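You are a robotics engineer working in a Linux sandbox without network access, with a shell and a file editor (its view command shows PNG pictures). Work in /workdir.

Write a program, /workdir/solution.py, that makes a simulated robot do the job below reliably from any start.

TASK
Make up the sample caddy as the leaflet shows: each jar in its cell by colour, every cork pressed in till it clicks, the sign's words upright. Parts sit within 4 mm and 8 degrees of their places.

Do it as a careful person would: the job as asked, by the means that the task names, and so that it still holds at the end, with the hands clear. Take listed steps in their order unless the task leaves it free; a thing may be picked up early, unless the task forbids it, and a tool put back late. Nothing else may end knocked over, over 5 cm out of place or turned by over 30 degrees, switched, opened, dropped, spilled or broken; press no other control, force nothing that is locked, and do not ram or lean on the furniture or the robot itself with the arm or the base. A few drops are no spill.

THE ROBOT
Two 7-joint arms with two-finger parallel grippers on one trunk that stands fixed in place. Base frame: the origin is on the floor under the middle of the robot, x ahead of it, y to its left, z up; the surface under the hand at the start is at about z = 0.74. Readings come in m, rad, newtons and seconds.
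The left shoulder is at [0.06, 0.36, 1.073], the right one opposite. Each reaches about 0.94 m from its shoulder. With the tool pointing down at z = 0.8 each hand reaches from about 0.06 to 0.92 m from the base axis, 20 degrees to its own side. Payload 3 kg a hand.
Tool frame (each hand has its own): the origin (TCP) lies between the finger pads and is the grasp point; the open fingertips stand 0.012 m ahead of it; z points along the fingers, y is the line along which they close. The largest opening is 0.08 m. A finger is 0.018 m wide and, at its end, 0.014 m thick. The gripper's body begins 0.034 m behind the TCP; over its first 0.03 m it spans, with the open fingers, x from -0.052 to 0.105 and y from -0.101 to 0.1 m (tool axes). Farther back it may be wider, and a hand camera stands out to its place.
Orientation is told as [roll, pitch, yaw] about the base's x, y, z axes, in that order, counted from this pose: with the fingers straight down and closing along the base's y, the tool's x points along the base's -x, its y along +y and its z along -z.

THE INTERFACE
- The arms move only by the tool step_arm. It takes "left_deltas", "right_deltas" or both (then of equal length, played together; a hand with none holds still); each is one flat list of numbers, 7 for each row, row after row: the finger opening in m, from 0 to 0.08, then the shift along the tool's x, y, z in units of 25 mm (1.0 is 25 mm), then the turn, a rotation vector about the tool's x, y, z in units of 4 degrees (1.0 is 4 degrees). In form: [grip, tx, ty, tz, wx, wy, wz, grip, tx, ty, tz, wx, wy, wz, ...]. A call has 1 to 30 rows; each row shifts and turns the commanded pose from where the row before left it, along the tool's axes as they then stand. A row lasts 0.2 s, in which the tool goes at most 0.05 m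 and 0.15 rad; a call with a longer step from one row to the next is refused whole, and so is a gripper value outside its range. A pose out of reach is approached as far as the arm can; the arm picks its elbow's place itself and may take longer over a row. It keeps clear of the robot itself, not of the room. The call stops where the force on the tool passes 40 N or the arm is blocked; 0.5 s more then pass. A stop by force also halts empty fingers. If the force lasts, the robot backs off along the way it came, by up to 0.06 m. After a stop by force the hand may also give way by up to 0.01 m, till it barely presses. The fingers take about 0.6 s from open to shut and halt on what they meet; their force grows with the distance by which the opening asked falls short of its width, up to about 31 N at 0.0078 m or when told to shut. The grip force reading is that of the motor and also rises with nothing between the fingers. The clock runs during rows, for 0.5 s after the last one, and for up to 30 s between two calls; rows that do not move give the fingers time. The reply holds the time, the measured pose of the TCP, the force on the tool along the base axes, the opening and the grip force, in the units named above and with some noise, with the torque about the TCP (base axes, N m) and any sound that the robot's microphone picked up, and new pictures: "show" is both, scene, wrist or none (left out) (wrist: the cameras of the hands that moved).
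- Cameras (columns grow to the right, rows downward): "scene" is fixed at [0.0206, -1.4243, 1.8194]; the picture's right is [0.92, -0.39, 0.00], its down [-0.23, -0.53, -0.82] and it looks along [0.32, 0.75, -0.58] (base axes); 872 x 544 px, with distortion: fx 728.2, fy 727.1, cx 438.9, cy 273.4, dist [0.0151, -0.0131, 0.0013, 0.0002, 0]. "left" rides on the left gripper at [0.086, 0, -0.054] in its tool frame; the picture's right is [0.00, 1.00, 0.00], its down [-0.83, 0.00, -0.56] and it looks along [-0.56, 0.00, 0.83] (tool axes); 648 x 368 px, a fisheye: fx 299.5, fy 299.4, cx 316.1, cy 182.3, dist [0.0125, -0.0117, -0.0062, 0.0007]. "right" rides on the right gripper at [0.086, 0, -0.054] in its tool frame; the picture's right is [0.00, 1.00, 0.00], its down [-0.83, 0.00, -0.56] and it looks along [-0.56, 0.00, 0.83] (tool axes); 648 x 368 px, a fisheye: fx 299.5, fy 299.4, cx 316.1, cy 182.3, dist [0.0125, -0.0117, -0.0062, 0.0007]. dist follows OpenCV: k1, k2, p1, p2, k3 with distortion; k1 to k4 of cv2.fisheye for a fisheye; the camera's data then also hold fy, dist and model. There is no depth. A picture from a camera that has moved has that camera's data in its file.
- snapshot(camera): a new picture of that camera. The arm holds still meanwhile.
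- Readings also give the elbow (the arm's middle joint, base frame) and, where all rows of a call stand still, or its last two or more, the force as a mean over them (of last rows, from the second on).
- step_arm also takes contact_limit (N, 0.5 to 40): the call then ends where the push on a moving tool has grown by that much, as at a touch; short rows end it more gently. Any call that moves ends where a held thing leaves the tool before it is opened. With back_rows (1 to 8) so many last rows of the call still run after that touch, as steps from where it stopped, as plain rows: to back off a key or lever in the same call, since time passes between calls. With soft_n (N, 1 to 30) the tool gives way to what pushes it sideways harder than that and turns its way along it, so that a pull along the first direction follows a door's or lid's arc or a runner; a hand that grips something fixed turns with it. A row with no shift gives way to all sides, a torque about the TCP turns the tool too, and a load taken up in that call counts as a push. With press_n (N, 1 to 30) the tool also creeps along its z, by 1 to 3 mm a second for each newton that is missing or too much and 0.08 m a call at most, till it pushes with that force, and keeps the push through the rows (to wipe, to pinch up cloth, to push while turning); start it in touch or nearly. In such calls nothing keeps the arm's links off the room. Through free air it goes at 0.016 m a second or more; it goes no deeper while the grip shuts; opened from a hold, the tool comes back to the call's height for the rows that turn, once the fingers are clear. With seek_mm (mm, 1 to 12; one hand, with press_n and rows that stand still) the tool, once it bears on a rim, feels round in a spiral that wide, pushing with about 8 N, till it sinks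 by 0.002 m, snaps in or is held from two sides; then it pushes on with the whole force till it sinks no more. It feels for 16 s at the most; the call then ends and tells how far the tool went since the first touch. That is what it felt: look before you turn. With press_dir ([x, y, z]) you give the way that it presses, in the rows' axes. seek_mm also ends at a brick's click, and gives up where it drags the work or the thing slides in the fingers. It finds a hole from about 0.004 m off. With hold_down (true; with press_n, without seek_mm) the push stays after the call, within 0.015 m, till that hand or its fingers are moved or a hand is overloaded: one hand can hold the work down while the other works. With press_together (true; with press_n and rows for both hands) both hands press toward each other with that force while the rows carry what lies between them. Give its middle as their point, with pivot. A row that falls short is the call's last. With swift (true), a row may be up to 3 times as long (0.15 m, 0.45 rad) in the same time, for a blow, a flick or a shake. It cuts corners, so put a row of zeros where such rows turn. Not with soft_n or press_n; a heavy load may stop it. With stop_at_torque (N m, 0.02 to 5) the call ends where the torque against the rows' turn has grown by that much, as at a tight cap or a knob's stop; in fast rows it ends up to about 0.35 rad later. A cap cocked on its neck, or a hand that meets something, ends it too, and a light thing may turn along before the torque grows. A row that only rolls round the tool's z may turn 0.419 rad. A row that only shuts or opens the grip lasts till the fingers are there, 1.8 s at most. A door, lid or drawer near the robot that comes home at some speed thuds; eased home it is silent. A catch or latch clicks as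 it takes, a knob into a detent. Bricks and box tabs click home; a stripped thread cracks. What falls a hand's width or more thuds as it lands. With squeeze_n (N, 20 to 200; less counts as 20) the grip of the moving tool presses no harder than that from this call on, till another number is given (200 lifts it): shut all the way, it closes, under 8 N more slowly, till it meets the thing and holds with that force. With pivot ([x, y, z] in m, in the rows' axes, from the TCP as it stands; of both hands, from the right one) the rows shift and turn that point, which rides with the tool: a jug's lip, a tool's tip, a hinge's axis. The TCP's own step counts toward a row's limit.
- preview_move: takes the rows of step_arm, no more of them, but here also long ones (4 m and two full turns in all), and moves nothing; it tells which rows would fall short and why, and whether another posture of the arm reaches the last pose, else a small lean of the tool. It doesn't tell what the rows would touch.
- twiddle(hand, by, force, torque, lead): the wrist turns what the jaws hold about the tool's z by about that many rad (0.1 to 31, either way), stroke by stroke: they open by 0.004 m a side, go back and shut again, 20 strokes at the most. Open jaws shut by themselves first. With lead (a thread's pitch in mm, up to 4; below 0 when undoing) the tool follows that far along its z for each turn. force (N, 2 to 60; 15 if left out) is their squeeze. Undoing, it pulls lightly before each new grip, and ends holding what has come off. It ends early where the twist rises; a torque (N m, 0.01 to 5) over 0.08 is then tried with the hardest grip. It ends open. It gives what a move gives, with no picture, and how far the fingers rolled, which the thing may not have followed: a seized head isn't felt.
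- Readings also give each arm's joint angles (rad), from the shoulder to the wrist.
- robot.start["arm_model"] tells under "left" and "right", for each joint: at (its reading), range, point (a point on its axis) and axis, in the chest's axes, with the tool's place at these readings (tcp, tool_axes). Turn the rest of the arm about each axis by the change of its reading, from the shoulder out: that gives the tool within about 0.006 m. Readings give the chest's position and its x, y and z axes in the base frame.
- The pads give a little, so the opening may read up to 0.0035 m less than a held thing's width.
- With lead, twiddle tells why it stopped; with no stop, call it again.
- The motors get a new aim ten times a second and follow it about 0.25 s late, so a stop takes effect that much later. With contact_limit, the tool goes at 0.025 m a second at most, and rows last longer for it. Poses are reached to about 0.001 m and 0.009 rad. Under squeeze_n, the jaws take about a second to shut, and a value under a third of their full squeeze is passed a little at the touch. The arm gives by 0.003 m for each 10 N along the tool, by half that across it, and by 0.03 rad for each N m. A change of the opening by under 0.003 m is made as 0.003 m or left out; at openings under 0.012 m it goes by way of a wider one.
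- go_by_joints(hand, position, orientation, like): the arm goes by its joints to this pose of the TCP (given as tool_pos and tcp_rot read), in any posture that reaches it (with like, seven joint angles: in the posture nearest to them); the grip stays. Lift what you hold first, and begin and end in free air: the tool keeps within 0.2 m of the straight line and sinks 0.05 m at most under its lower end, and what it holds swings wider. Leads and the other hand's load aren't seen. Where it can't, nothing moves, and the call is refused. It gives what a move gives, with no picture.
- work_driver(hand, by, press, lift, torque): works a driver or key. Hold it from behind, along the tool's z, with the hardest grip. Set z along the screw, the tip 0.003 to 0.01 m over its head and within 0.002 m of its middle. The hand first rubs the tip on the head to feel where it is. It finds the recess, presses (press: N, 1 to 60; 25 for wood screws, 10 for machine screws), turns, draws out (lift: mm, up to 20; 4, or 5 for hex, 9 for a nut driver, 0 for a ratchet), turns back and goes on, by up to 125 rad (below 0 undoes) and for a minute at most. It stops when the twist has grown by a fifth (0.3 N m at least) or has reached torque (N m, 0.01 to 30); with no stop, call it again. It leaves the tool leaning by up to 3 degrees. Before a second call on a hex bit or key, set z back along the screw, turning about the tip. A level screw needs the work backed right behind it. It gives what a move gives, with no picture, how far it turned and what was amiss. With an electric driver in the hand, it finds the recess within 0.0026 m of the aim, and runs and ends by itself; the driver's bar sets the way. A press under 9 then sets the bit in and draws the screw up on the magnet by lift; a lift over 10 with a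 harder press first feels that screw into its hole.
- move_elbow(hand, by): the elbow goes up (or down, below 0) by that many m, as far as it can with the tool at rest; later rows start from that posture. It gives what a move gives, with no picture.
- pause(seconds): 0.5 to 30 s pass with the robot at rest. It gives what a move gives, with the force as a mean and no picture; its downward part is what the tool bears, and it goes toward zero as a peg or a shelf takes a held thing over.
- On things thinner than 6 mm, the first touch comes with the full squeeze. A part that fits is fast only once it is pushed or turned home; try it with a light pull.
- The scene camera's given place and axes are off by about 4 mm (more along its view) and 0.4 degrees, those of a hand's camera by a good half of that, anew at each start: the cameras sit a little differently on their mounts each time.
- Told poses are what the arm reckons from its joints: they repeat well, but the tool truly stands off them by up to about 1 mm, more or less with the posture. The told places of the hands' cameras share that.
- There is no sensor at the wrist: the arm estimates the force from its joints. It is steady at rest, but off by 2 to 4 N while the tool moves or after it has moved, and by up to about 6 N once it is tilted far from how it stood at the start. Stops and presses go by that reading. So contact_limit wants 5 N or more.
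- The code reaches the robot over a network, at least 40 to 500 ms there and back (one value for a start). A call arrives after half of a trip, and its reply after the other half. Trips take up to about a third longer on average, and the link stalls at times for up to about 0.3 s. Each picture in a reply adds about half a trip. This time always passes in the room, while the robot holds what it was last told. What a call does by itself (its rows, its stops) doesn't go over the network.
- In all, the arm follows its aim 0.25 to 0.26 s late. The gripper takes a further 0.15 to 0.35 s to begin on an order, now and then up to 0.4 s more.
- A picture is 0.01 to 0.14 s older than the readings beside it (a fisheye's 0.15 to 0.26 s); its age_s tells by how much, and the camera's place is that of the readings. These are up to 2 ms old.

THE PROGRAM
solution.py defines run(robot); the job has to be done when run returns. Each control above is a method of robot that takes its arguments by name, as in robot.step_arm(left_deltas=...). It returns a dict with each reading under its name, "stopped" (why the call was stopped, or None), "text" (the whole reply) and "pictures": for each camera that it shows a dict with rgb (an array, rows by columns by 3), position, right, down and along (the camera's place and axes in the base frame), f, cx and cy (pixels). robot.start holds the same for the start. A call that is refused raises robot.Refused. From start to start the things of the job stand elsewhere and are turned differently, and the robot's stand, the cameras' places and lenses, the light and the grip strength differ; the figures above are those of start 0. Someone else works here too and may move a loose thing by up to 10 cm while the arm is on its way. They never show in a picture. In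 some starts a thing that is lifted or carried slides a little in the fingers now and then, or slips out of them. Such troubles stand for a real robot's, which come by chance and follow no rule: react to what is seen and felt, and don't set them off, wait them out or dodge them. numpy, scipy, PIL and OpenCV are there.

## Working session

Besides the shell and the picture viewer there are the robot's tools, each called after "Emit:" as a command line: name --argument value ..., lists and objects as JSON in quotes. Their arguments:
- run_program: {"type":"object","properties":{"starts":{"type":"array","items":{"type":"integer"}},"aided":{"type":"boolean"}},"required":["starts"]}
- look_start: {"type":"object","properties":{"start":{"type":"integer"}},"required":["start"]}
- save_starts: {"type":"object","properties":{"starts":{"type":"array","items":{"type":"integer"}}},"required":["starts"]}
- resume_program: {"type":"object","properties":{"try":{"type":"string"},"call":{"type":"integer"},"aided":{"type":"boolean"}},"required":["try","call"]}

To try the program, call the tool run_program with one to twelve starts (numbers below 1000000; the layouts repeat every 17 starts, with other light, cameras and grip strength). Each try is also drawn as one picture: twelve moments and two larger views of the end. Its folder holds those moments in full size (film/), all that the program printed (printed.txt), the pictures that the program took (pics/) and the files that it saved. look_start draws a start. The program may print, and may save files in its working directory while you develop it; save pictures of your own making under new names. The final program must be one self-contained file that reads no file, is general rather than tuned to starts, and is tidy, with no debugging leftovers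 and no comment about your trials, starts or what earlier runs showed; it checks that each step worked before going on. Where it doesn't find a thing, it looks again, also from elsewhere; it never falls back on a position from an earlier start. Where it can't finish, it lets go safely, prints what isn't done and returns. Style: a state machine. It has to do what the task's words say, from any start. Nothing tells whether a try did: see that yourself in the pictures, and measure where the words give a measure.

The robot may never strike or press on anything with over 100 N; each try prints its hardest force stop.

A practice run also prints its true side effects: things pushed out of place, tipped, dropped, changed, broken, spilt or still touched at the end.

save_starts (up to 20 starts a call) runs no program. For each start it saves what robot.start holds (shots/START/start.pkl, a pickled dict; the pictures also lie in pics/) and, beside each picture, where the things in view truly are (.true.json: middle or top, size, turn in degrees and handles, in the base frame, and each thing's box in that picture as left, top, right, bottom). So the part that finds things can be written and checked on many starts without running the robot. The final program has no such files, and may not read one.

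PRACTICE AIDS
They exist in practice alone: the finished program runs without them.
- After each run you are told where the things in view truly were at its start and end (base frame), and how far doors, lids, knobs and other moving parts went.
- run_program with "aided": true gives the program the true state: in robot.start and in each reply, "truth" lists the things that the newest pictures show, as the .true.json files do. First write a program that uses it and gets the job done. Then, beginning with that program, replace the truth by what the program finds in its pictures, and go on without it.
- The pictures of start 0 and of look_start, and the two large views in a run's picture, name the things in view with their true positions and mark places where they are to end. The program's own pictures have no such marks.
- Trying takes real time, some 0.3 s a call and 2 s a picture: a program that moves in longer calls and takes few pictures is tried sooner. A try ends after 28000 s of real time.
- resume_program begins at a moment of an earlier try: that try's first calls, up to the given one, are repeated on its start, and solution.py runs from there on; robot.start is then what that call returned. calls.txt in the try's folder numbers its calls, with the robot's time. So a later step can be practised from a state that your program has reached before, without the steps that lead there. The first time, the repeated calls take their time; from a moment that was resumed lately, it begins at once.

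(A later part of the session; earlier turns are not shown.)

Emit:
run_program --starts '[174,175,176,177,178,179,180,181,182,183,184,185]' --aided true

```text
start 174: the program ran to its end; ended at 292 s after 93 calls; force stops 0; side effects: caddy header is still touched; picture: runs/032_start174/film.png
truly, at the start (base frame, m): sample caddy middle [0.763, 0.05, 0.762], turned 167.0 degrees; long divider middle [0.841, -0.172, 0.768], turned -90.0 degrees; short divider middle [0.796, -0.172, 0.768], turned -90.0 degrees; short divider middle [0.751, -0.172, 0.768], turned -90.0 degrees; sample jar middle [0.634, 0.38, 0.778], turned -81.0 degrees; sample jar middle [0.809, 0.474, 0.778], turned 23.0 degrees; sample jar middle [0.727, 0.555, 0.761], turned 172.0 degrees; sample jar middle [0.801, 0.268, 0.778], turned -90.0 degrees; sample jar middle [0.594, 0.266, 0.778], turned -113.0 degrees; sample jar middle [0.821, 0.38, 0.778], turned 34.0 degrees; sample spoon middle [0.836, -0.322, 0.802], turned -90.0 degrees; header sign middle [0.886, -0.172, 0.805], turned -90.0 degrees; cork stopper middle [0.42, -0.154, 0.751], turned -174.0 degrees; cork stopper middle [0.551, -0.003, 0.751], turned 147.0 degrees; cork stopper middle [0.892, -0.368, 0.759], turned -153.0 degrees; cork stopper middle [0.655, -0.111, 0.759], turned 50.0 degrees
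truly, at the end (base frame, m): sample caddy middle [0.4, 0.023, 0.762], turned -90.0 degrees; long divider middle [0.392, 0.038, 0.774], turned 90.0 degrees; short divider middle [0.748, -0.171, 0.768], turned -89.0 degrees; short divider middle [0.703, -0.171, 0.768], turned -89.0 degrees; sample jar middle [0.634, 0.38, 0.778], turned -81.0 degrees; sample jar middle [0.809, 0.474, 0.778], turned 23.0 degrees; sample jar middle [0.727, 0.555, 0.761], turned 172.0 degrees; sample jar middle [0.801, 0.268, 0.778], turned -90.0 degrees; sample jar middle [0.594, 0.266, 0.778], turned -113.0 degrees; sample jar middle [0.821, 0.38, 0.778], turned 34.0 degrees; sample spoon middle [0.79, -0.32, 0.802], turned -89.0 degrees; header sign middle [0.47, 0.367, 0.962], turned -60.0 degrees; cork stopper middle [0.42, -0.154, 0.751], turned -174.0 degrees; cork stopper middle [0.548, -0.002, 0.751], turned 147.0 degrees; cork stopper middle [0.847, -0.365, 0.759], turned -152.0 degrees; cork stopper middle [0.603, -0.11, 0.759], turned 51.0 degrees
{'long divider': 9}
long divider DONE held False

start 175: the program ran to its end; ended at 266 s after 83 calls; force stops 0; side effects: caddy header is still touched; picture: runs/032_start175/film.png
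truly, at the start (base frame, m): sample caddy middle [0.714, 0.015, 0.762], turned -33.0 degrees; long divider middle [0.791, -0.222, 0.768], turned -90.0 degrees; short divider middle [0.746, -0.222, 0.768], turned -90.0 degrees; short divider middle [0.701, -0.222, 0.768], turned -90.0 degrees; sample jar middle [0.598, 0.286, 0.778], turned -26.0 degrees; sample jar middle [0.741, 0.454, 0.778], turned 84.0 degrees; sample jar middle [0.624, 0.45, 0.778], turned 85.0 degrees; sample jar middle [0.8, 0.214, 0.778], turned -100.0 degrees; sample jar middle [0.625, 0.164, 0.778], turned 96.0 degrees; sample jar middle [0.801, 0.28, 0.778], turned 12.0 degrees; sample spoon middle [0.786, -0.372, 0.802], turned -90.0 degrees; header sign middle [0.836, -0.222, 0.805], turned -90.0 degrees; cork stopper middle [0.608, -0.293, 0.759], turned -142.0 degrees; cork stopper middle [0.626, -0.139, 0.759], turned -7.0 degrees; cork stopper middle [0.884, -0.381, 0.756], turned -93.0 degrees; cork stopper middle [0.512, -0.176, 0.751], turned 86.0 degrees
truly, at the end (base frame, m): sample caddy middle [0.4, 0.019, 0.762], turned -90.0 degrees; long divider middle [0.392, 0.035, 0.774], turned 90.0 degrees; short divider middle [0.747, -0.222, 0.768], turned -90.0 degrees; short divider middle [0.702, -0.222, 0.768], turned -90.0 degrees; sample jar middle [0.598, 0.286, 0.778], turned -26.0 degrees; sample jar middle [0.741, 0.454, 0.778], turned 84.0 degrees; sample jar middle [0.624, 0.45, 0.778], turned 85.0 degrees; sample jar middle [0.8, 0.214, 0.778], turned -100.0 degrees; sample jar middle [0.625, 0.164, 0.778], turned 96.0 degrees; sample jar middle [0.801, 0.28, 0.778], turned 12.0 degrees; sample spoon middle [0.787, -0.372, 0.802], turned -90.0 degrees; header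 sign middle [0.47, 0.368, 0.962], turned -60.0 degrees; cork stopper middle [0.609, -0.293, 0.759], turned -142.0 degrees; cork stopper middle [0.627, -0.139, 0.759], turned -7.0 degrees; cork stopper middle [0.884, -0.381, 0.756], turned -93.0 degrees; cork stopper middle [0.512, -0.176, 0.751], turned 86.0 degrees
{'long divider': 10}
long divider DONE held False

start 176: the program ran to its end; ended at 390 s after 91 calls; force stops 0; side effects: none; picture: runs/032_start176/film.png
truly, at the start (base frame, m): sample caddy middle [0.729, 0.013, 0.762], turned 171.0 degrees; long divider middle [0.791, -0.222, 0.768], turned -90.0 degrees; short divider middle [0.746, -0.222, 0.768], turned -90.0 degrees; short divider middle [0.701, -0.222, 0.768], turned -90.0 degrees; sample jar middle [0.611, 0.322, 0.778], turned 35.0 degrees; sample jar middle [0.796, 0.504, 0.761], turned -177.0 degrees; sample jar middle [0.665, 0.395, 0.778], turned -36.0 degrees; sample jar middle [0.758, 0.186, 0.778], turned -54.0 degrees; sample jar middle [0.663, 0.237, 0.778], turned 8.0 degrees; sample jar middle [0.818, 0.313, 0.778], turned 160.0 degrees; sample spoon middle [0.786, -0.372, 0.802], turned -90.0 degrees; header sign middle [0.836, -0.222, 0.805], turned -90.0 degrees; cork stopper middle [0.893, -0.421, 0.756], turned 111.0 degrees; cork stopper middle [0.578, -0.382, 0.759], turned -85.0 degrees; cork stopper middle [0.704, -0.344, 0.759], turned 79.0 degrees; cork stopper middle [0.567, 0.031, 0.751], turned -24.0 degrees
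truly, at the end (base frame, m): sample caddy middle [0.4, 0.016, 0.762], turned -90.0 degrees; long divider middle [0.392, 0.031, 0.774], turned -90.0 degrees; short divider middle [0.747, -0.222, 0.768], turned -90.0 degrees; short divider middle [0.702, -0.222, 0.768], turned -90.0 degrees; sample jar middle [0.611, 0.322, 0.778], turned 35.0 degrees; sample jar middle [0.796, 0.504, 0.761], turned -177.0 degrees; sample jar middle [0.665, 0.395, 0.778], turned -36.0 degrees; sample jar middle [0.758, 0.186, 0.778], turned -54.0 degrees; sample jar middle [0.663, 0.237, 0.778], turned 8.0 degrees; sample jar middle [0.818, 0.313, 0.778], turned 160.0 degrees; sample spoon middle [0.787, -0.372, 0.802], turned -90.0 degrees; header sign middle [0.523, -0.051, 0.741], turned -90.0 degrees; cork stopper middle [0.893, -0.421, 0.756], turned 111.0 degrees; cork stopper middle [0.579, -0.382, 0.759], turned -85.0 degrees; cork stopper middle [0.705, -0.344, 0.759], turned 79.0 degrees; cork stopper middle [0.567, 0.031, 0.751], turned -24.0 degrees
{'sign': 12}
sign LOOSE held False

start 177: the program ran to its end; ended at 522 s after 112 calls; force stops 0; side effects: none; picture: runs/032_start177/film.png
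truly, at the start (base frame, m): sample caddy middle [0.765, -0.029, 0.762], turned -109.0 degrees; long divider middle [0.841, -0.272, 0.768], turned -90.0 degrees; short divider middle [0.796, -0.272, 0.768], turned -90.0 degrees; short divider middle [0.751, -0.272, 0.768], turned -90.0 degrees; sample jar middle [0.639, 0.321, 0.778], turned 51.0 degrees; sample jar middle [0.859, 0.372, 0.778], turned 98.0 degrees; sample jar middle [0.667, 0.462, 0.77], turned 165.0 degrees; sample jar middle [0.785, 0.165, 0.778], turned -64.0 degrees; sample jar middle [0.64, 0.166, 0.778], turned 89.0 degrees; sample jar middle [0.801, 0.258, 0.778], turned -90.0 degrees; sample spoon middle [0.836, -0.422, 0.802], turned -90.0 degrees; header sign middle [0.886, -0.272, 0.805], turned -90.0 degrees; cork stopper middle [0.52, -0.345, 0.751], turned -130.0 degrees; cork stopper middle [0.541, -0.255, 0.751], turned 123.0 degrees; cork stopper middle [0.594, -0.11, 0.751], turned 93.0 degrees; cork stopper middle [0.847, -0.503, 0.751], turned -150.0 degrees
truly, at the end (base frame, m): sample caddy middle [0.399, 0.021, 0.762], turned -90.0 degrees; long divider middle [0.391, 0.038, 0.774], turned -90.0 degrees; short divider middle [0.746, -0.272, 0.768], turned -90.0 degrees; short divider middle [0.702, -0.272, 0.768], turned -90.0 degrees; sample jar middle [0.639, 0.321, 0.778], turned 51.0 degrees; sample jar middle [0.859, 0.372, 0.778], turned 98.0 degrees; sample jar middle [0.667, 0.462, 0.77], turned 165.0 degrees; sample jar middle [0.785, 0.165, 0.778], turned -64.0 degrees; sample jar middle [0.64, 0.166, 0.778], turned 89.0 degrees; sample jar middle [0.801, 0.258, 0.778], turned -90.0 degrees; sample spoon middle [0.787, -0.421, 0.802], turned -90.0 degrees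; header sign middle [0.652, -0.065, 0.741], turned -101.0 degrees; cork stopper middle [0.519, -0.345, 0.751], turned -130.0 degrees; cork stopper middle [0.519, -0.255, 0.751], turned 117.0 degrees; cork stopper middle [0.58, -0.019, 0.755], turned 94.0 degrees; cork stopper middle [0.847, -0.503, 0.751], turned -150.0 degrees
{'sign': 6}
sign LOOSE held False

start 178: the program ran to its end; ended at 466 s after 141 calls; force stops 1, the hardest at 40 N; side effects: none; picture: runs/032_start178/film.png
truly, at the start (base frame, m): sample caddy middle [0.751, 0.069, 0.762], turned 145.0 degrees; long divider middle [0.841, -0.172, 0.768], turned -90.0 degrees; short divider middle [0.796, -0.172, 0.768], turned -90.0 degrees; short divider middle [0.751, -0.172, 0.768], turned -90.0 degrees; sample jar middle [0.613, 0.378, 0.778], turned -132.0 degrees; sample jar middle [0.806, 0.479, 0.778], turned 77.0 degrees; sample jar middle [0.686, 0.53, 0.77], turned 64.0 degrees; sample jar middle [0.788, 0.306, 0.778], turned 48.0 degrees; sample jar middle [0.608, 0.27, 0.778], turned -136.0 degrees; sample jar middle [0.833, 0.386, 0.778], turned -60.0 degrees; sample spoon middle [0.836, -0.322, 0.802], turned -90.0 degrees; header sign middle [0.886, -0.172, 0.805], turned -90.0 degrees; cork stopper middle [0.583, 0.006, 0.751], turned 45.0 degrees; cork stopper middle [0.599, -0.324, 0.759], turned -124.0 degrees; cork stopper middle [0.609, -0.109, 0.759], turned -11.0 degrees; cork stopper middle [0.688, -0.162, 0.759], turned -22.0 degrees
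truly, at the end (base frame, m): sample caddy middle [0.395, 0.022, 0.762], turned -89.0 degrees; long divider middle [0.388, 0.038, 0.774], turned -89.0 degrees; short divider middle [0.746, -0.173, 0.768], turned -90.0 degrees; short divider middle [0.701, -0.174, 0.768], turned -89.0 degrees; sample jar middle [0.613, 0.378, 0.778], turned -132.0 degrees; sample jar middle [0.806, 0.479, 0.778], turned 77.0 degrees; sample jar middle [0.686, 0.53, 0.77], turned 64.0 degrees; sample jar middle [0.788, 0.306, 0.778], turned 48.0 degrees; sample jar middle [0.608, 0.27, 0.778], turned -136.0 degrees; sample jar middle [0.833, 0.386, 0.778], turned -60.0 degrees; sample spoon middle [0.788, -0.323, 0.802], turned -89.0 degrees; header sign middle [0.451, 0.039, 0.811], turned -89.0 degrees; cork stopper middle [0.529, -0.04, 0.755], turned 88.0 degrees; cork stopper middle [0.552, -0.327, 0.759], turned -123.0 degrees; cork stopper middle [0.56, -0.111, 0.759], turned -11.0 degrees; cork stopper middle [0.639, -0.164, 0.759], turned -22.0 degrees
{'sign': 14}
sign DONE held False

start 179: the program ran to its end; ended at 538 s after 120 calls; force stops 0; side effects: none; picture: runs/032_start179/film.png
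truly, at the start (base frame, m): sample caddy middle [0.746, -0.032, 0.762], turned -90.0 degrees; long divider middle [0.841, -0.272, 0.768], turned -90.0 degrees; short divider middle [0.796, -0.272, 0.768], turned -90.0 degrees; short divider middle [0.751, -0.272, 0.768], turned -90.0 degrees; sample jar middle [0.625, 0.254, 0.778], turned 167.0 degrees; sample jar middle [0.8, 0.399, 0.778], turned -17.0 degrees; sample jar middle [0.67, 0.467, 0.77], turned 172.0 degrees; sample jar middle [0.829, 0.146, 0.778], turned 63.0 degrees; sample jar middle [0.73, 0.165, 0.778], turned 111.0 degrees; sample jar middle [0.846, 0.242, 0.778], turned -138.0 degrees; sample spoon middle [0.836, -0.422, 0.802], turned -90.0 degrees; header sign middle [0.886, -0.272, 0.805], turned -90.0 degrees; cork stopper middle [0.673, -0.297, 0.759], turned -19.0 degrees; cork stopper middle [0.865, -0.044, 0.751], turned -156.0 degrees; cork stopper middle [0.562, -0.122, 0.751], turned -117.0 degrees; cork stopper middle [0.683, -0.533, 0.751], turned -9.0 degrees
truly, at the end (base frame, m): sample caddy middle [0.403, 0.019, 0.762], turned -91.0 degrees; long divider middle [0.395, 0.035, 0.774], turned -91.0 degrees; short divider middle [0.749, -0.271, 0.768], turned -90.0 degrees; short divider middle [0.704, -0.271, 0.768], turned -90.0 degrees; sample jar middle [0.626, 0.255, 0.778], turned 167.0 degrees; sample jar middle [0.801, 0.4, 0.778], turned -17.0 degrees; sample jar middle [0.67, 0.467, 0.77], turned 172.0 degrees; sample jar middle [0.83, 0.147, 0.778], turned 63.0 degrees; sample jar middle [0.731, 0.166, 0.778], turned 111.0 degrees; sample jar middle [0.847, 0.243, 0.778], turned -139.0 degrees; sample spoon middle [0.79, -0.42, 0.802], turned -90.0 degrees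; header sign middle [0.555, 0.05, 0.741], turned 143.0 degrees; cork stopper middle [0.626, -0.297, 0.759], turned -19.0 degrees; cork stopper middle [0.865, -0.044, 0.751], turned -156.0 degrees; cork stopper middle [0.562, -0.122, 0.751], turned -117.0 degrees; cork stopper middle [0.683, -0.533, 0.751], turned -9.0 degrees
{'sign': 14}
sign LOOSE held False

start 180: the program ran to its end; ended at 490 s after 136 calls; force stops 1, the hardest at 40 N; side effects: caddy short1 is still touched; caddy header is still touched; picture: runs/032_start180/film.png
truly, at the start (base frame, m): sample caddy middle [0.721, 0.005, 0.762], turned -98.0 degrees; long divider middle [0.791, -0.222, 0.768], turned -90.0 degrees; short divider middle [0.746, -0.222, 0.768], turned -90.0 degrees; short divider middle [0.701, -0.222, 0.768], turned -90.0 degrees; sample jar middle [0.58, 0.273, 0.778], turned -90.0 degrees; sample jar middle [0.771, 0.376, 0.778], turned 26.0 degrees; sample jar middle [0.587, 0.384, 0.778], turned -150.0 degrees; sample jar middle [0.777, 0.238, 0.778], turned 67.0 degrees; sample jar middle [0.609, 0.204, 0.778], turned 20.0 degrees; sample jar middle [0.751, 0.308, 0.778], turned -90.0 degrees; sample spoon middle [0.786, -0.372, 0.802], turned -90.0 degrees; header sign middle [0.836, -0.222, 0.805], turned -90.0 degrees; cork stopper middle [0.926, -0.236, 0.751], turned -51.0 degrees; cork stopper middle [0.775, -0.436, 0.755], turned -140.0 degrees; cork stopper middle [0.907, -0.324, 0.751], turned 38.0 degrees; cork stopper middle [0.729, -0.336, 0.759], turned -3.0 degrees
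truly, at the end (base frame, m): sample caddy middle [0.402, 0.021, 0.762], turned -90.0 degrees; long divider middle [0.394, 0.037, 0.774], turned -90.0 degrees; short divider middle [0.745, -0.222, 0.768], turned -90.0 degrees; short divider middle [0.399, -0.059, 0.833], turned 0.0 degrees; sample jar middle [0.58, 0.273, 0.778], turned -90.0 degrees; sample jar middle [0.771, 0.376, 0.778], turned 26.0 degrees; sample jar middle [0.587, 0.384, 0.778], turned -150.0 degrees; sample jar middle [0.777, 0.238, 0.778], turned 67.0 degrees; sample jar middle [0.609, 0.204, 0.778], turned 20.0 degrees; sample jar middle [0.751, 0.308, 0.778], turned -90.0 degrees; sample spoon middle [0.785, -0.372, 0.802], turned -90.0 degrees; header sign middle [0.471, 0.369, 0.962], turned -60.0 degrees; cork stopper middle [0.926, -0.236, 0.751], turned -51.0 degrees; cork stopper middle [0.775, -0.436, 0.755], turned -140.0 degrees; cork stopper middle [0.907, -0.324, 0.751], turned 38.0 degrees; cork stopper middle [0.728, -0.336, 0.759], turned -3.0 degrees
{'first short divider': 13}
first short divider LOOSE held True

start 181: the program ran to its end; ended at 322 s after 113 calls; force stops 0; side effects: caddy header is still touched; picture: runs/032_start181/film.png
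truly, at the start (base frame, m): sample caddy middle [0.709, 0.06, 0.762], turned -5.0 degrees; long divider middle [0.841, -0.222, 0.768], turned -90.0 degrees; short divider middle [0.796, -0.222, 0.768], turned -90.0 degrees; short divider middle [0.751, -0.222, 0.768], turned -90.0 degrees; sample jar middle [0.647, 0.377, 0.778], turned -122.0 degrees; sample jar middle [0.854, 0.44, 0.778], turned 133.0 degrees; sample jar middle [0.628, 0.472, 0.775], turned -163.0 degrees; sample jar middle [0.792, 0.18, 0.778], turned -97.0 degrees; sample jar middle [0.61, 0.277, 0.778], turned 101.0 degrees; sample jar middle [0.811, 0.31, 0.778], turned 83.0 degrees; sample spoon middle [0.836, -0.372, 0.802], turned -90.0 degrees; header sign middle [0.886, -0.222, 0.805], turned -90.0 degrees; cork stopper middle [0.771, -0.402, 0.759], turned 70.0 degrees; cork stopper middle [0.547, -0.224, 0.751], turned 116.0 degrees; cork stopper middle [0.794, -0.471, 0.751], turned -32.0 degrees; cork stopper middle [0.568, 0.123, 0.751], turned 167.0 degrees
truly, at the end (base frame, m): sample caddy middle [0.401, 0.017, 0.762], turned -90.0 degrees; long divider middle [0.393, 0.034, 0.774], turned -90.0 degrees; short divider middle [0.742, -0.223, 0.768], turned -89.0 degrees; short divider middle [0.394, 0.058, 0.774], turned 0.0 degrees; sample jar middle [0.647, 0.377, 0.778], turned -122.0 degrees; sample jar middle [0.854, 0.44, 0.778], turned 133.0 degrees; sample jar middle [0.628, 0.472, 0.775], turned -163.0 degrees; sample jar middle [0.792, 0.18, 0.778], turned -97.0 degrees; sample jar middle [0.61, 0.277, 0.778], turned 101.0 degrees; sample jar middle [0.811, 0.31, 0.778], turned 83.0 degrees; sample spoon middle [0.785, -0.372, 0.802], turned -89.0 degrees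; header sign middle [0.47, 0.369, 0.963], turned -60.0 degrees; cork stopper middle [0.721, -0.403, 0.759], turned 70.0 degrees; cork stopper middle [0.516, -0.225, 0.751], turned 118.0 degrees; cork stopper middle [0.794, -0.471, 0.751], turned -32.0 degrees; cork stopper middle [0.568, 0.123, 0.751], turned 167.0 degrees
{'first short divider': 6}
first short divider DONE held False

start 182: the program ran to its end; ended at 334 s after 95 calls; force stops 0; side effects: caddy header is still touched; picture: runs/032_start182/film.png
truly, at the start (base frame, m): sample caddy middle [0.76, 0.041, 0.762], turned -15.0 degrees; long divider middle [0.841, -0.172, 0.768], turned -90.0 degrees; short divider middle [0.796, -0.172, 0.768], turned -90.0 degrees; short divider middle [0.751, -0.172, 0.768], turned -90.0 degrees; sample jar middle [0.611, 0.335, 0.778], turned -60.0 degrees; sample jar middle [0.801, 0.506, 0.778], turned 24.0 degrees; sample jar middle [0.63, 0.485, 0.778], turned -54.0 degrees; sample jar middle [0.787, 0.276, 0.778], turned -117.0 degrees; sample jar middle [0.644, 0.261, 0.778], turned 2.0 degrees; sample jar middle [0.814, 0.357, 0.778], turned -157.0 degrees; sample spoon middle [0.836, -0.322, 0.802], turned -90.0 degrees; header sign middle [0.886, -0.172, 0.805], turned -90.0 degrees; cork stopper middle [0.588, -0.262, 0.759], turned 7.0 degrees; cork stopper middle [0.78, -0.439, 0.751], turned 173.0 degrees; cork stopper middle [0.591, -0.213, 0.759], turned -99.0 degrees; cork stopper middle [0.58, 0.119, 0.751], turned -10.0 degrees
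truly, at the end (base frame, m): sample caddy middle [0.4, 0.022, 0.762], turned -90.0 degrees; long divider middle [0.392, 0.037, 0.774], turned -90.0 degrees; short divider middle [0.745, -0.175, 0.768], turned -90.0 degrees; short divider middle [0.569, 0.004, 0.741], turned 176.0 degrees; sample jar middle [0.611, 0.335, 0.778], turned -60.0 degrees; sample jar middle [0.801, 0.506, 0.778], turned 24.0 degrees; sample jar middle [0.63, 0.485, 0.778], turned -54.0 degrees; sample jar middle [0.787, 0.276, 0.778], turned -117.0 degrees; sample jar middle [0.644, 0.261, 0.778], turned 2.0 degrees; sample jar middle [0.814, 0.357, 0.778], turned -157.0 degrees; sample spoon middle [0.787, -0.325, 0.802], turned -89.0 degrees; header sign middle [0.469, 0.37, 0.963], turned -60.0 degrees; cork stopper middle [0.539, -0.267, 0.759], turned 8.0 degrees; cork stopper middle [0.78, -0.439, 0.751], turned 173.0 degrees; cork stopper middle [0.541, -0.218, 0.759], turned -99.0 degrees; cork stopper middle [0.58, 0.119, 0.751], turned -10.0 degrees
{'first short divider': 12}
first short divider LOOSE held False

start 183: the program ran to its end; ended at 632 s after 150 calls; force stops 0; side effects: caddy header is still touched; picture: runs/032_start183/film.png
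truly, at the start (base frame, m): sample caddy middle [0.707, 0.112, 0.762], turned 49.0 degrees; long divider middle [0.791, -0.122, 0.768], turned -90.0 degrees; short divider middle [0.746, -0.122, 0.768], turned -90.0 degrees; short divider middle [0.701, -0.122, 0.768], turned -90.0 degrees; sample jar middle [0.532, 0.363, 0.778], turned -5.0 degrees; sample jar middle [0.751, 0.498, 0.778], turned -90.0 degrees; sample jar middle [0.554, 0.54, 0.778], turned 77.0 degrees; sample jar middle [0.762, 0.286, 0.778], turned -55.0 degrees; sample jar middle [0.688, 0.344, 0.778], turned -94.0 degrees; sample jar middle [0.749, 0.42, 0.778], turned 52.0 degrees; sample spoon middle [0.786, -0.272, 0.802], turned -90.0 degrees; header sign middle [0.836, -0.122, 0.805], turned -90.0 degrees; cork stopper middle [0.621, -0.246, 0.759], turned -17.0 degrees; cork stopper middle [0.623, -0.317, 0.759], turned -49.0 degrees; cork stopper middle [0.489, -0.026, 0.751], turned 119.0 degrees; cork stopper middle [0.488, 0.188, 0.751], turned -175.0 degrees
truly, at the end (base frame, m): sample caddy middle [0.39, 0.026, 0.762], turned -90.0 degrees; long divider middle [0.383, 0.042, 0.774], turned -90.0 degrees; short divider middle [0.746, -0.122, 0.768], turned -90.0 degrees; short divider middle [0.701, -0.122, 0.768], turned -90.0 degrees; sample jar middle [0.532, 0.363, 0.778], turned -5.0 degrees; sample jar middle [0.751, 0.498, 0.778], turned -90.0 degrees; sample jar middle [0.554, 0.54, 0.778], turned 77.0 degrees; sample jar middle [0.762, 0.286, 0.778], turned -55.0 degrees; sample jar middle [0.688, 0.344, 0.778], turned -94.0 degrees; sample jar middle [0.749, 0.42, 0.778], turned 52.0 degrees; sample spoon middle [0.786, -0.272, 0.802], turned -90.0 degrees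; header sign middle [0.471, 0.368, 0.963], turned -60.0 degrees; cork stopper middle [0.621, -0.246, 0.759], turned -17.0 degrees; cork stopper middle [0.623, -0.317, 0.759], turned -49.0 degrees; cork stopper middle [0.481, -0.037, 0.756], turned -169.0 degrees; cork stopper middle [0.488, 0.188, 0.751], turned -175.0 degrees
{'sign': 11}
sign LOOSE held True

start 184: the program ran to its end; ended at 393 s after 76 calls; force stops 0; side effects: none; picture: runs/032_start184/film.png
truly, at the start (base frame, m): sample caddy middle [0.735, 0.118, 0.762], turned -74.0 degrees; long divider middle [0.791, -0.122, 0.768], turned -90.0 degrees; short divider middle [0.746, -0.122, 0.768], turned -90.0 degrees; short divider middle [0.701, -0.122, 0.768], turned -90.0 degrees; sample jar middle [0.548, 0.415, 0.778], turned 167.0 degrees; sample jar middle [0.727, 0.493, 0.778], turned 133.0 degrees; sample jar middle [0.574, 0.504, 0.778], turned 23.0 degrees; sample jar middle [0.785, 0.311, 0.778], turned -143.0 degrees; sample jar middle [0.589, 0.089, 0.77], turned 135.0 degrees; sample jar middle [0.751, 0.408, 0.778], turned -90.0 degrees; sample spoon middle [0.786, -0.272, 0.802], turned -90.0 degrees; header sign middle [0.836, -0.122, 0.805], turned -90.0 degrees; cork stopper middle [0.717, -0.225, 0.759], turned 71.0 degrees; cork stopper middle [0.564, 0.023, 0.751], turned -74.0 degrees; cork stopper middle [0.783, -0.387, 0.751], turned 86.0 degrees; cork stopper middle [0.556, -0.371, 0.751], turned 4.0 degrees
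truly, at the end (base frame, m): sample caddy middle [0.4, 0.105, 0.762], turned -89.0 degrees; long divider middle [0.392, 0.12, 0.774], turned -89.0 degrees; short divider middle [0.747, -0.122, 0.768], turned -90.0 degrees; short divider middle [0.702, -0.122, 0.768], turned -90.0 degrees; sample jar middle [0.548, 0.415, 0.778], turned 167.0 degrees; sample jar middle [0.727, 0.493, 0.778], turned 133.0 degrees; sample jar middle [0.574, 0.504, 0.778], turned 23.0 degrees; sample jar middle [0.785, 0.311, 0.778], turned -143.0 degrees; sample jar middle [0.589, 0.089, 0.77], turned 135.0 degrees; sample jar middle [0.751, 0.408, 0.778], turned -90.0 degrees; sample spoon middle [0.787, -0.272, 0.802], turned -90.0 degrees; header sign middle [0.471, -0.124, 0.741], turned -89.0 degrees; cork stopper middle [0.718, -0.225, 0.759], turned 71.0 degrees; cork stopper middle [0.565, 0.026, 0.756], turned 104.0 degrees; cork stopper middle [0.783, -0.387, 0.751], turned 86.0 degrees; cork stopper middle [0.556, -0.371, 0.751], turned 4.0 degrees
{'sign': 8}
sign LOOSE held False

start 185: the program ran to its end; ended at 358 s after 110 calls; force stops 0; side effects: caddy header is still touched; picture: runs/032_start185/film.png
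truly, at the start (base frame, m): sample caddy middle [0.746, 0.068, 0.762], turned -90.0 degrees; long divider middle [0.841, -0.172, 0.768], turned -90.0 degrees; short divider middle [0.796, -0.172, 0.768], turned -90.0 degrees; short divider middle [0.751, -0.172, 0.768], turned -90.0 degrees; sample jar middle [0.621, 0.423, 0.778], turned -155.0 degrees; sample jar middle [0.839, 0.47, 0.778], turned 104.0 degrees; sample jar middle [0.718, 0.476, 0.778], turned 52.0 degrees; sample jar middle [0.767, 0.216, 0.778], turned -52.0 degrees; sample jar middle [0.618, 0.228, 0.778], turned -40.0 degrees; sample jar middle [0.806, 0.387, 0.778], turned -91.0 degrees; sample spoon middle [0.836, -0.322, 0.802], turned -90.0 degrees; header sign middle [0.886, -0.172, 0.805], turned -90.0 degrees; cork stopper middle [0.776, -0.052, 0.756], turned -172.0 degrees; cork stopper middle [0.713, -0.156, 0.759], turned -113.0 degrees; cork stopper middle [0.583, 0.007, 0.751], turned -78.0 degrees; cork stopper middle [0.537, -0.077, 0.751], turned -80.0 degrees
truly, at the end (base frame, m): sample caddy middle [0.4, 0.022, 0.762], turned -90.0 degrees; long divider middle [0.392, 0.039, 0.774], turned -90.0 degrees; short divider middle [0.75, -0.171, 0.768], turned -90.0 degrees; short divider middle [0.393, 0.063, 0.774], turned 0.0 degrees; sample jar middle [0.621, 0.423, 0.778], turned -155.0 degrees; sample jar middle [0.839, 0.47, 0.778], turned 104.0 degrees; sample jar middle [0.718, 0.476, 0.778], turned 52.0 degrees; sample jar middle [0.767, 0.216, 0.778], turned -52.0 degrees; sample jar middle [0.618, 0.228, 0.778], turned -40.0 degrees; sample jar middle [0.806, 0.387, 0.778], turned -91.0 degrees; sample spoon middle [0.792, -0.321, 0.802], turned -90.0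 degrees; header sign middle [0.47, 0.37, 0.963], turned -60.0 degrees; cork stopper middle [0.776, -0.052, 0.756], turned -172.0 degrees; cork stopper middle [0.662, -0.154, 0.759], turned -118.0 degrees; cork stopper middle [0.583, 0.007, 0.751], turned -78.0 degrees; cork stopper middle [0.519, -0.076, 0.751], turned -81.0 degrees
{'first short divider': 6}
first short divider DONE held False
```

```bash
cd /workdir; ls; wc -l src/*; cat dev/build.sh; ls runs | tail -30
```

```text
__pycache__
data
dev
mont.py
pics
runs
shots
solution.py
src
src_v3
src_v4
src_v5
src_v6
src_v7
start0
v
   110 src/a_geom.py
   170 src/b_shapes.py
   150 src/c_parts.py
   244 src/d_vision.py
   234 src/e_find.py
   317 src/f_arm.py
   106 src/g_plan.py
   177 src/h_scene.py
   418 src/i_worker.py
   257 src/j_retriever.py
   485 src/k_job.py
  2668 total
#!/bin/bash
cd /workdir; cat src/[a-z]_*.py > solution.py
if [ "$1" != final ]; then cat dev/rec.py >> solution.py; grep -v -e '^sys.path.insert' -e '^from rec import' dev/hook.py >> solution.py; fi
if [ -n "$2" ]; then cat $2 >> solution.py; fi
python3 -m py_compile solution.py && wc -l solution.py
030_start156
030_start157
030_start158
030_start159
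030_start160
030_start161
030_start162
030_start163
031_start164
031_start165
031_start166
031_start167
031_start168
031_start169
031_start170
031_start171
031_start172
031_start173
032_start174
032_start175
032_start176
032_start177
032_start178
032_start179
032_start180
032_start181
032_start182
032_start183
032_start184
032_start185
```

```bash
cd /workdir; for s in 180 182; do echo "=== $s"; python3 dev/key.py 032_start$s | cut -c1-220 | tail -40; done
```

```text
=== 180
 74:FORCED DROP first short divider 13 !first short divider has slipped out of the fingers 77:find_fallen
  79 502 31 766 l99 t65 e1/102
  81 502 31 766 l99 t64 e2/102 81:lay_out 81:drag
  88 505 14 766 l98 t63 e2/102 88:lay_out 88:drag
  95 508 15 766 l98 t63 e2/101 95:lay_out 95:drag
  102 510 15 766 l98 t63 e2/101 102:lay_out 102:drag
  109 513 16 765 l98 t63 e2/100 !first short divider offers no grip
  112 513 16 765 l98 t63 e1/100 112:lay_out 112:drag
  119 520 18 742 l90 t57 e1/90 119:lay_out F40 carry
  130 398 -75 786 l90 t-91 e2/90 scoop
=== 182
 69:FORCED DROP first short divider 12 !first short divider has slipped out of the fingers 72:find_fallen
  74 490 22 770 l90 t103 e1/84
  76 491 22 770 l90 t103 e0/84 76:lay_out !first short divider did not come between the fingers 83:find_fallen
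  86 575 14 742 l90 t98 e1/90
  88 575 14 742 l90 t98 e1/90 88:lay_out !ped in row 6 (right hand): the held thing left the tool; the commanded pose is now the measured one !first short divider has slipped out of the fingers
```

```bash
cd /workdir; cat src/j_retriever.py
```

```text
# ------------------------------------------------------------------ taking up what has fallen

# How far from upright a hand may lean, and so a plate, when that is taken by its top edge; the best first.
SLANTS = (48, 36, 20, 0)
SCOOP_OPENING = 0.05

# Up to what slope a plate counts as lying level.
LEVEL = 7

# The tool's pose over a lying spoon's bed, from which the hand can stand it up.
SPOON_SLANT = tool_pose((0, -0.0135, 0.0148), -90, 45, 90)


def bed(part):
    """The frame under the middle of a part that lies, sloping only along its length; its top points along -y."""
    axes = part.pose @ turn(X, -90)
    across = axes[:3, 0 if part.shape is SPOON else 1]
    middle = placed(swing_between(across, across * (1, 1, 0)) @ axes, part.centre)
    return middle @ shift(0, 0, FIGURES[part.shape].boxes[0, 0, 1])


def slope(pose):
    """How far a fallen plate is from lying level."""
    return angle(pose[:3, 1], Z)


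def lean_of(pose):
    return angle(pose[:3, 2], Z)


def scooping(plate, pose, grip, rise, degrees=0):
    """The tool's pose with a finger under the top edge of a plate that has to rise, once it has risen by some degrees."""
    top, raised = (0, 0, plate.height), pose @ turn(X, -rise)
    edge = apply(pose @ turn(X, -degrees), top) - apply(raised, top)
    return moved(raised @ grip, edge + raised[:3, 1] * (SCOOP_OPENING / 2 - (0.0015 if degrees else 0.0045)))


def lifting_steps():
    """The line through both fingertips, step by step from a wall's foot, as they raise the sign.

    One finger presses on the top edge and lifts it a little. Then the other one, still on the
    table, takes over: it reaches well below the edge. Each tip is given as (out, up) in mm.
    """
    tips = [((140, 0), (145, 0)), ((112, 0), (117, 0)), ((111, 8), (116, 0)), ((111, 8), (111, 0)),
            ((115, 8), (110, 0)), ((112, 16), (107, 16))]
    for lift in np.radians((25, 40, 55, 70, 85, 92.5)):
        tips.append([(113 * math.cos(lift) + 3 * math.sin(lift) - 4, 115 * math.sin(lift) - 8)] * 2)
    lines = [np.array([(-44, *first), (44, *second)]) / 1000 for first, second in tips]
    return [placed(swing_between(X, line[1] - line[0]), line.mean(0)) for line in lines]


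def on_table(part):
    return part.centre[2] < TABLE + 0.005 and slope(part.pose) < LEVEL


def dragging_grips(part):
    """The fingers' spread, and the tool's poses over a plate's bed that have both fingertips on the plate.

    The table holds the sign against a turn unless the fingers press wide apart and close to one edge.
    """
    spread, spots = 0.04, [(0, 0, 90)]
    if part.shape is SIGN and on_table(part):
        spread, spots = 0.06, [(0.053, 0, 0), (-0.053, 0, 0), (0, 0.046, 90), (0, -0.046, 90)]
    return spread, [backed(tool_pose((x, y, 0.003 + 0.00015 * abs(lean)), yaw + flip) @ turn(Y, lean), FINGERTIPS)
                    for lean in (0, 20, -20) for x, y, yaw in spots for flip in (0, 180)]


def pinched_width(shape):
    return 0.010 if shape is SPOON else shape.height


class Retriever(Worker):
    """The skills that get a fallen plate or the spoon back into a hand."""

    def can_touch(self, arm, part, pose, width):
        """Whether the fingertips can come down on a pose, short of the place where the other hand waits."""
        return origin(pose)[1] * arm.outward > -0.22 and self.can_grasp(arm, moved(pose, 0.005 * Z), width + 0.012, part)

    def pinches(self, arm, part, there):
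        """The tool's free poses over a bed that take a lying divider by its long edges, or the spoon by its handle."""
        if part.shape is SPOON:
            grips = [tool_pose((0, y, FINGERTIPS), yaw) for y in (-0.005, 0.02, 0.04) for yaw in (90, -90)]
        else:
            end = part.shape.length / 2 - 0.01
            grips = [tool_pose((share * end, 0, FINGERTIPS), yaw) for share in (0, 0.5, -0.5, 1, -1) for yaw in (0, 180)]
        return [grip for grip in grips if self.can_touch(arm, part, there @ grip, pinched_width(part.shape))]

    def touch(self, arm, pose):
        """Comes down on a pose till it touches, and rests there without pressing."""
        self.fly(arm, moved(pose, 0.014 * Z))
        arm.creep(moved(pose, -0.003 * Z), 7, 0.0015)
        arm.go(placed(arm.aim, origin(arm.pose)))

    def grip_fallen(self, arm, part, hold, widths):
        """Shuts the fingers on a part, or else lets go of it again."""
        opening = arm.opening
        arm.jaws(0.0)
        if not widths[0] < arm.width < widths[1]:
            arm.jaws(opening)
            arm.go(backed(arm.aim))
            self.scene.empty_spots.append(part.centre)
            raise part.missed("did not come between the fingers")
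        arm.take(part, hold)

    def pinch(self, arm, part, grip):
        width = pinched_width(part.shape)
        grasp, arm.opening = bed(part) @ grip, width + 0.012
        self.touch(arm, grasp)
        self.grip_fallen(arm, part, inverse(grasp) @ part.pose, (width - 0.005, width + 0.003))

    def top_grip(self, arm, part, pose):
        """A free (grip, flip, rise) on the top of a part at a pose, or None.

        A plate that leans farther than the hand can has to be scooped, which makes it rise by some degrees.
        """
        usual = usual_grip(part.shape, arm.outward)
        others = [shift(aside, 0, 0) @ usual for aside in (0.025, -0.025)] if part.shape in DIVIDERS else [usual @ turn(Y, 15)]
        rises = [lean_of(pose) - slant for slant in (SLANTS[:1] if part.shape is SPOON else SLANTS)]
        rises = sorted({rise if rise > 8 else 0 for rise in rises if rise < 58})
        for rise, plain, flip in itertools.product(rises, [usual] + others, (0, 180)):
            grip = turn(Z, flip) @ plain
            if (self.can_grasp(arm, scooping(part.shape, pose, grip, rise), SCOOP_OPENING, part, 0.001) if rise
                    else self.can_grasp(arm, pose @ grip, 0.024, part)):
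                return grip, flip, rise
        return None

    def take_fallen(self, arm, part):
        """Takes a part so that it can be put in, if it lies well for that; tells whether it does."""
        if part.shape is SPOON and lean_of(part.pose) > SLANTS[0]:
            if self.can_touch(arm, part, bed(part) @ SPOON_SLANT, 0.014):
                self.pinch(arm, part, SPOON_SLANT)
        elif found := self.top_grip(arm, part, part.pose):
            grip, flip, rise = found
            if rise:
                self.scoop(arm, part, grip, rise)
            else:
                self.take_standing(arm, part, grip)
            arm.take(part, arm.hold @ turn(Z, flip))
        return arm.load is part

    def take_standing(self, arm, part, grip):
        arm.opening = 0.024
        self.fly(arm, backed(part.pose @ grip))
        self.close_on(arm, part, part.pose @ grip, (0.001, 0.013))

    def scoop(self, arm, part, grip, rise):
        """Gets a finger under a plate's free top edge, and lifts that as the fingers shut."""
        under, arm.opening = scooping(part.shape, part.pose, grip, rise), SCOOP_OPENING
        self.fly(arm, backed(under))
        arm.go(backed(under, 0.025))
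        if not arm.creep(under):
            raise part.missed("has no room for a finger under it")
        lift = rise - math.degrees(0.35 * SCOOP_OPENING / part.shape.height)
        arm.go(scooping(part.shape, part.pose, grip, rise, max(0, lift)), step=0.01)
        self.grip_fallen(arm, part, inverse(grip), PLATE_WIDTHS)

    def carry(self, arm, part, beds):
        """Lays a divider or the spoon on one of the beds; tells whether there was a way to."""
        grips, width = self.pinches(arm, part, bed(part)), pinched_width(part.shape)
        for there, grip in ((there, grip) for there in (beds if grips else ()) for grip in grips):
            if self.can_touch(arm, part, there @ grip, width):
                self.pinch(arm, part, grip)
                self.touch(arm, there @ grip)
                arm.release(width + 0.012)
                arm.go(moved(arm.aim, 0.05 * Z))
                return True
        return False

    def sliding_route(self, arm, part, obstacles, ending):
        """The fewest beds, a step apart, over which a plate can be dragged to a place that has an `ending`; or None.

        It may leave what it lies on, but not run into anything. One that leans just has to come down, not uphill,
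        and the sign has to get onto the table before it is turned.
        """
        start, level, leaning = bed(part), max(TABLE, lowest([part.body])), slope(part.pose) > LEVEL
        footprint = grid((1, 1, 0), 1 / 9) * (part.shape.length / 2, part.shape.height / 2, 0)
        steps = [(x, y, 0) for x in (0, -1, 1) for y in (0, -1, 1)]
        if leaning:
            steps = [(x, y, 0) for x, y, _ in steps if not x * y and (x, y) @ unit(part.pose[:2, 1]) > -0.5]
        elif part.shape is SIGN and on_table(part):
            steps += [(0, 0, -1), (0, 0, 1)]
        perched = leaning or (part.shape is SIGN and not on_table(part))
        spread, grips = dragging_grips(part)

        def bed_at(place):
            return moved(start @ turn(Z, 22.5 * place[2]), 0.02 * np.array([*place[:2], 0]))

        @functools.cache
        def overlaps(place):
            points = apply(bed_at(place), footprint) * (1, 1, 0)
            points = np.vstack([points + (height + 0.007) * Z for height in (level, TABLE)])
            return np.array([(shape.distance(apply(inverse(pose), points)) < 0.003).reshape(2, -1).sum(1)
                             for shape, pose in obstacles])

        @functools.cache
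        def holds(place, choice):
            return self.can_touch(arm, part, bed_at(place) @ grips[choice], spread)

        def passable(here, there):
            return (origin(bed_at(there))[0] > 0.33 and (overlaps(there) <= overlaps(here) + underneath).all()
                    and any(holds(here, choice) and holds(there, choice) for choice in range(len(grips))))

        underneath = np.where(overlaps((0, 0, 0)), (0, np.inf), 0)
        trails, reached = collections.deque([[(0, 0, 0)]]), {(0, 0, 0)}
        while trails and len(reached) < 5000:
            trail = trails.popleft()
            here = trail[-1]
            rest = (None if overlaps(here)[:, 0 if leaning else 1].any() else []) if perched else ending(bed_at(here))
            if rest is not None and len(trail + rest) > 1:
                return [bed_at(place) for place in trail] + rest
            for x, y, spin in steps:
                there = here[0] + x, here[1] + y, (here[2] + spin) % 16
                if there not in reached and passable(here, there):
                    reached.add(there)
                    trails.append(trail + [there])
        return None

    def slide(self, arm, part, route):
        """Drags a plate under the fingertips as far along a route of beds as one grip lasts."""
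        spread, grips = dragging_grips(part)
        tools = max((list(itertools.takewhile(lambda tool: self.can_touch(arm, part, tool, spread),
                                              (there @ grip for there in route))) for grip in grips), key=len)
        if len(tools) < 2:
            raise Trouble(f"the hand has no room to drag the {part.name}")
        arm.opening = spread + 0.012
        self.touch(arm, tools[0])
        lying, lift = inverse(arm.aim) @ part.pose, origin(arm.aim) - origin(tools[0])
        arm.press(9 if on_table(part) else 6, [arm.aim] * 4 + [moved(pose, lift) for pose in arm.way(tools, 0.007, 0.05)])
        part.pose = arm.pose @ lying
        arm.aim = placed(arm.aim, origin(arm.pose))
        arm.go(moved(arm.aim, 0.05 * Z))

    def walls(self):
        """Frames at the foot of the caddy's ends and back, with their y pointing away from it."""
        return [self.scene.caddy.pose @ turn(Z, yaw) @ shift(0, out, 0)
                for yaw, out in ((-90, 0.098), (0, 0.065), (90, 0.098))]

    def ledges(self, arm, part):
        """Beds on the caddy's broad end on which a divider's top edge juts out so that a hand can scoop it."""
        lying = shift(0, part.shape.height / 2, 0.0015) @ turn(X, 90)
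        others = self.scene.bodies(part, self.scene.caddy)
        end, back, _ = self.walls()
        for wall, along in [(end, along) for along in (0, 0.015, -0.015, 0.03, -0.03)] + [(back, 0.07)]:
            ledge = wall @ shift(along, -0.004, CADDY_TOP) @ turn(Z, 180)
            if gap((part.shape, ledge @ lying), others) > 0.002 and self.top_grip(arm, part, ledge @ lying):
                yield ledge

    def lifting_arc(self, wall):
        """An arm, and the way on which its fingers' sides raise the sign from a wall's foot till it leans on it; or None."""
        arms = sorted(self.rig.arms, key=lambda arm: np.linalg.norm(arm.shoulder - origin(wall)))
        for arm, yaw in itertools.product(arms, (-90, 90)):
            arc = [wall @ step @ turn(X, 3) @ tool_pose((0, 0.009, FINGERTIPS), yaw) for step in lifting_steps()]
            if all(self.can_touch(arm, self.scene.sign, pose, 0.048) for pose in arc):
                return arm, arc
        return None
```

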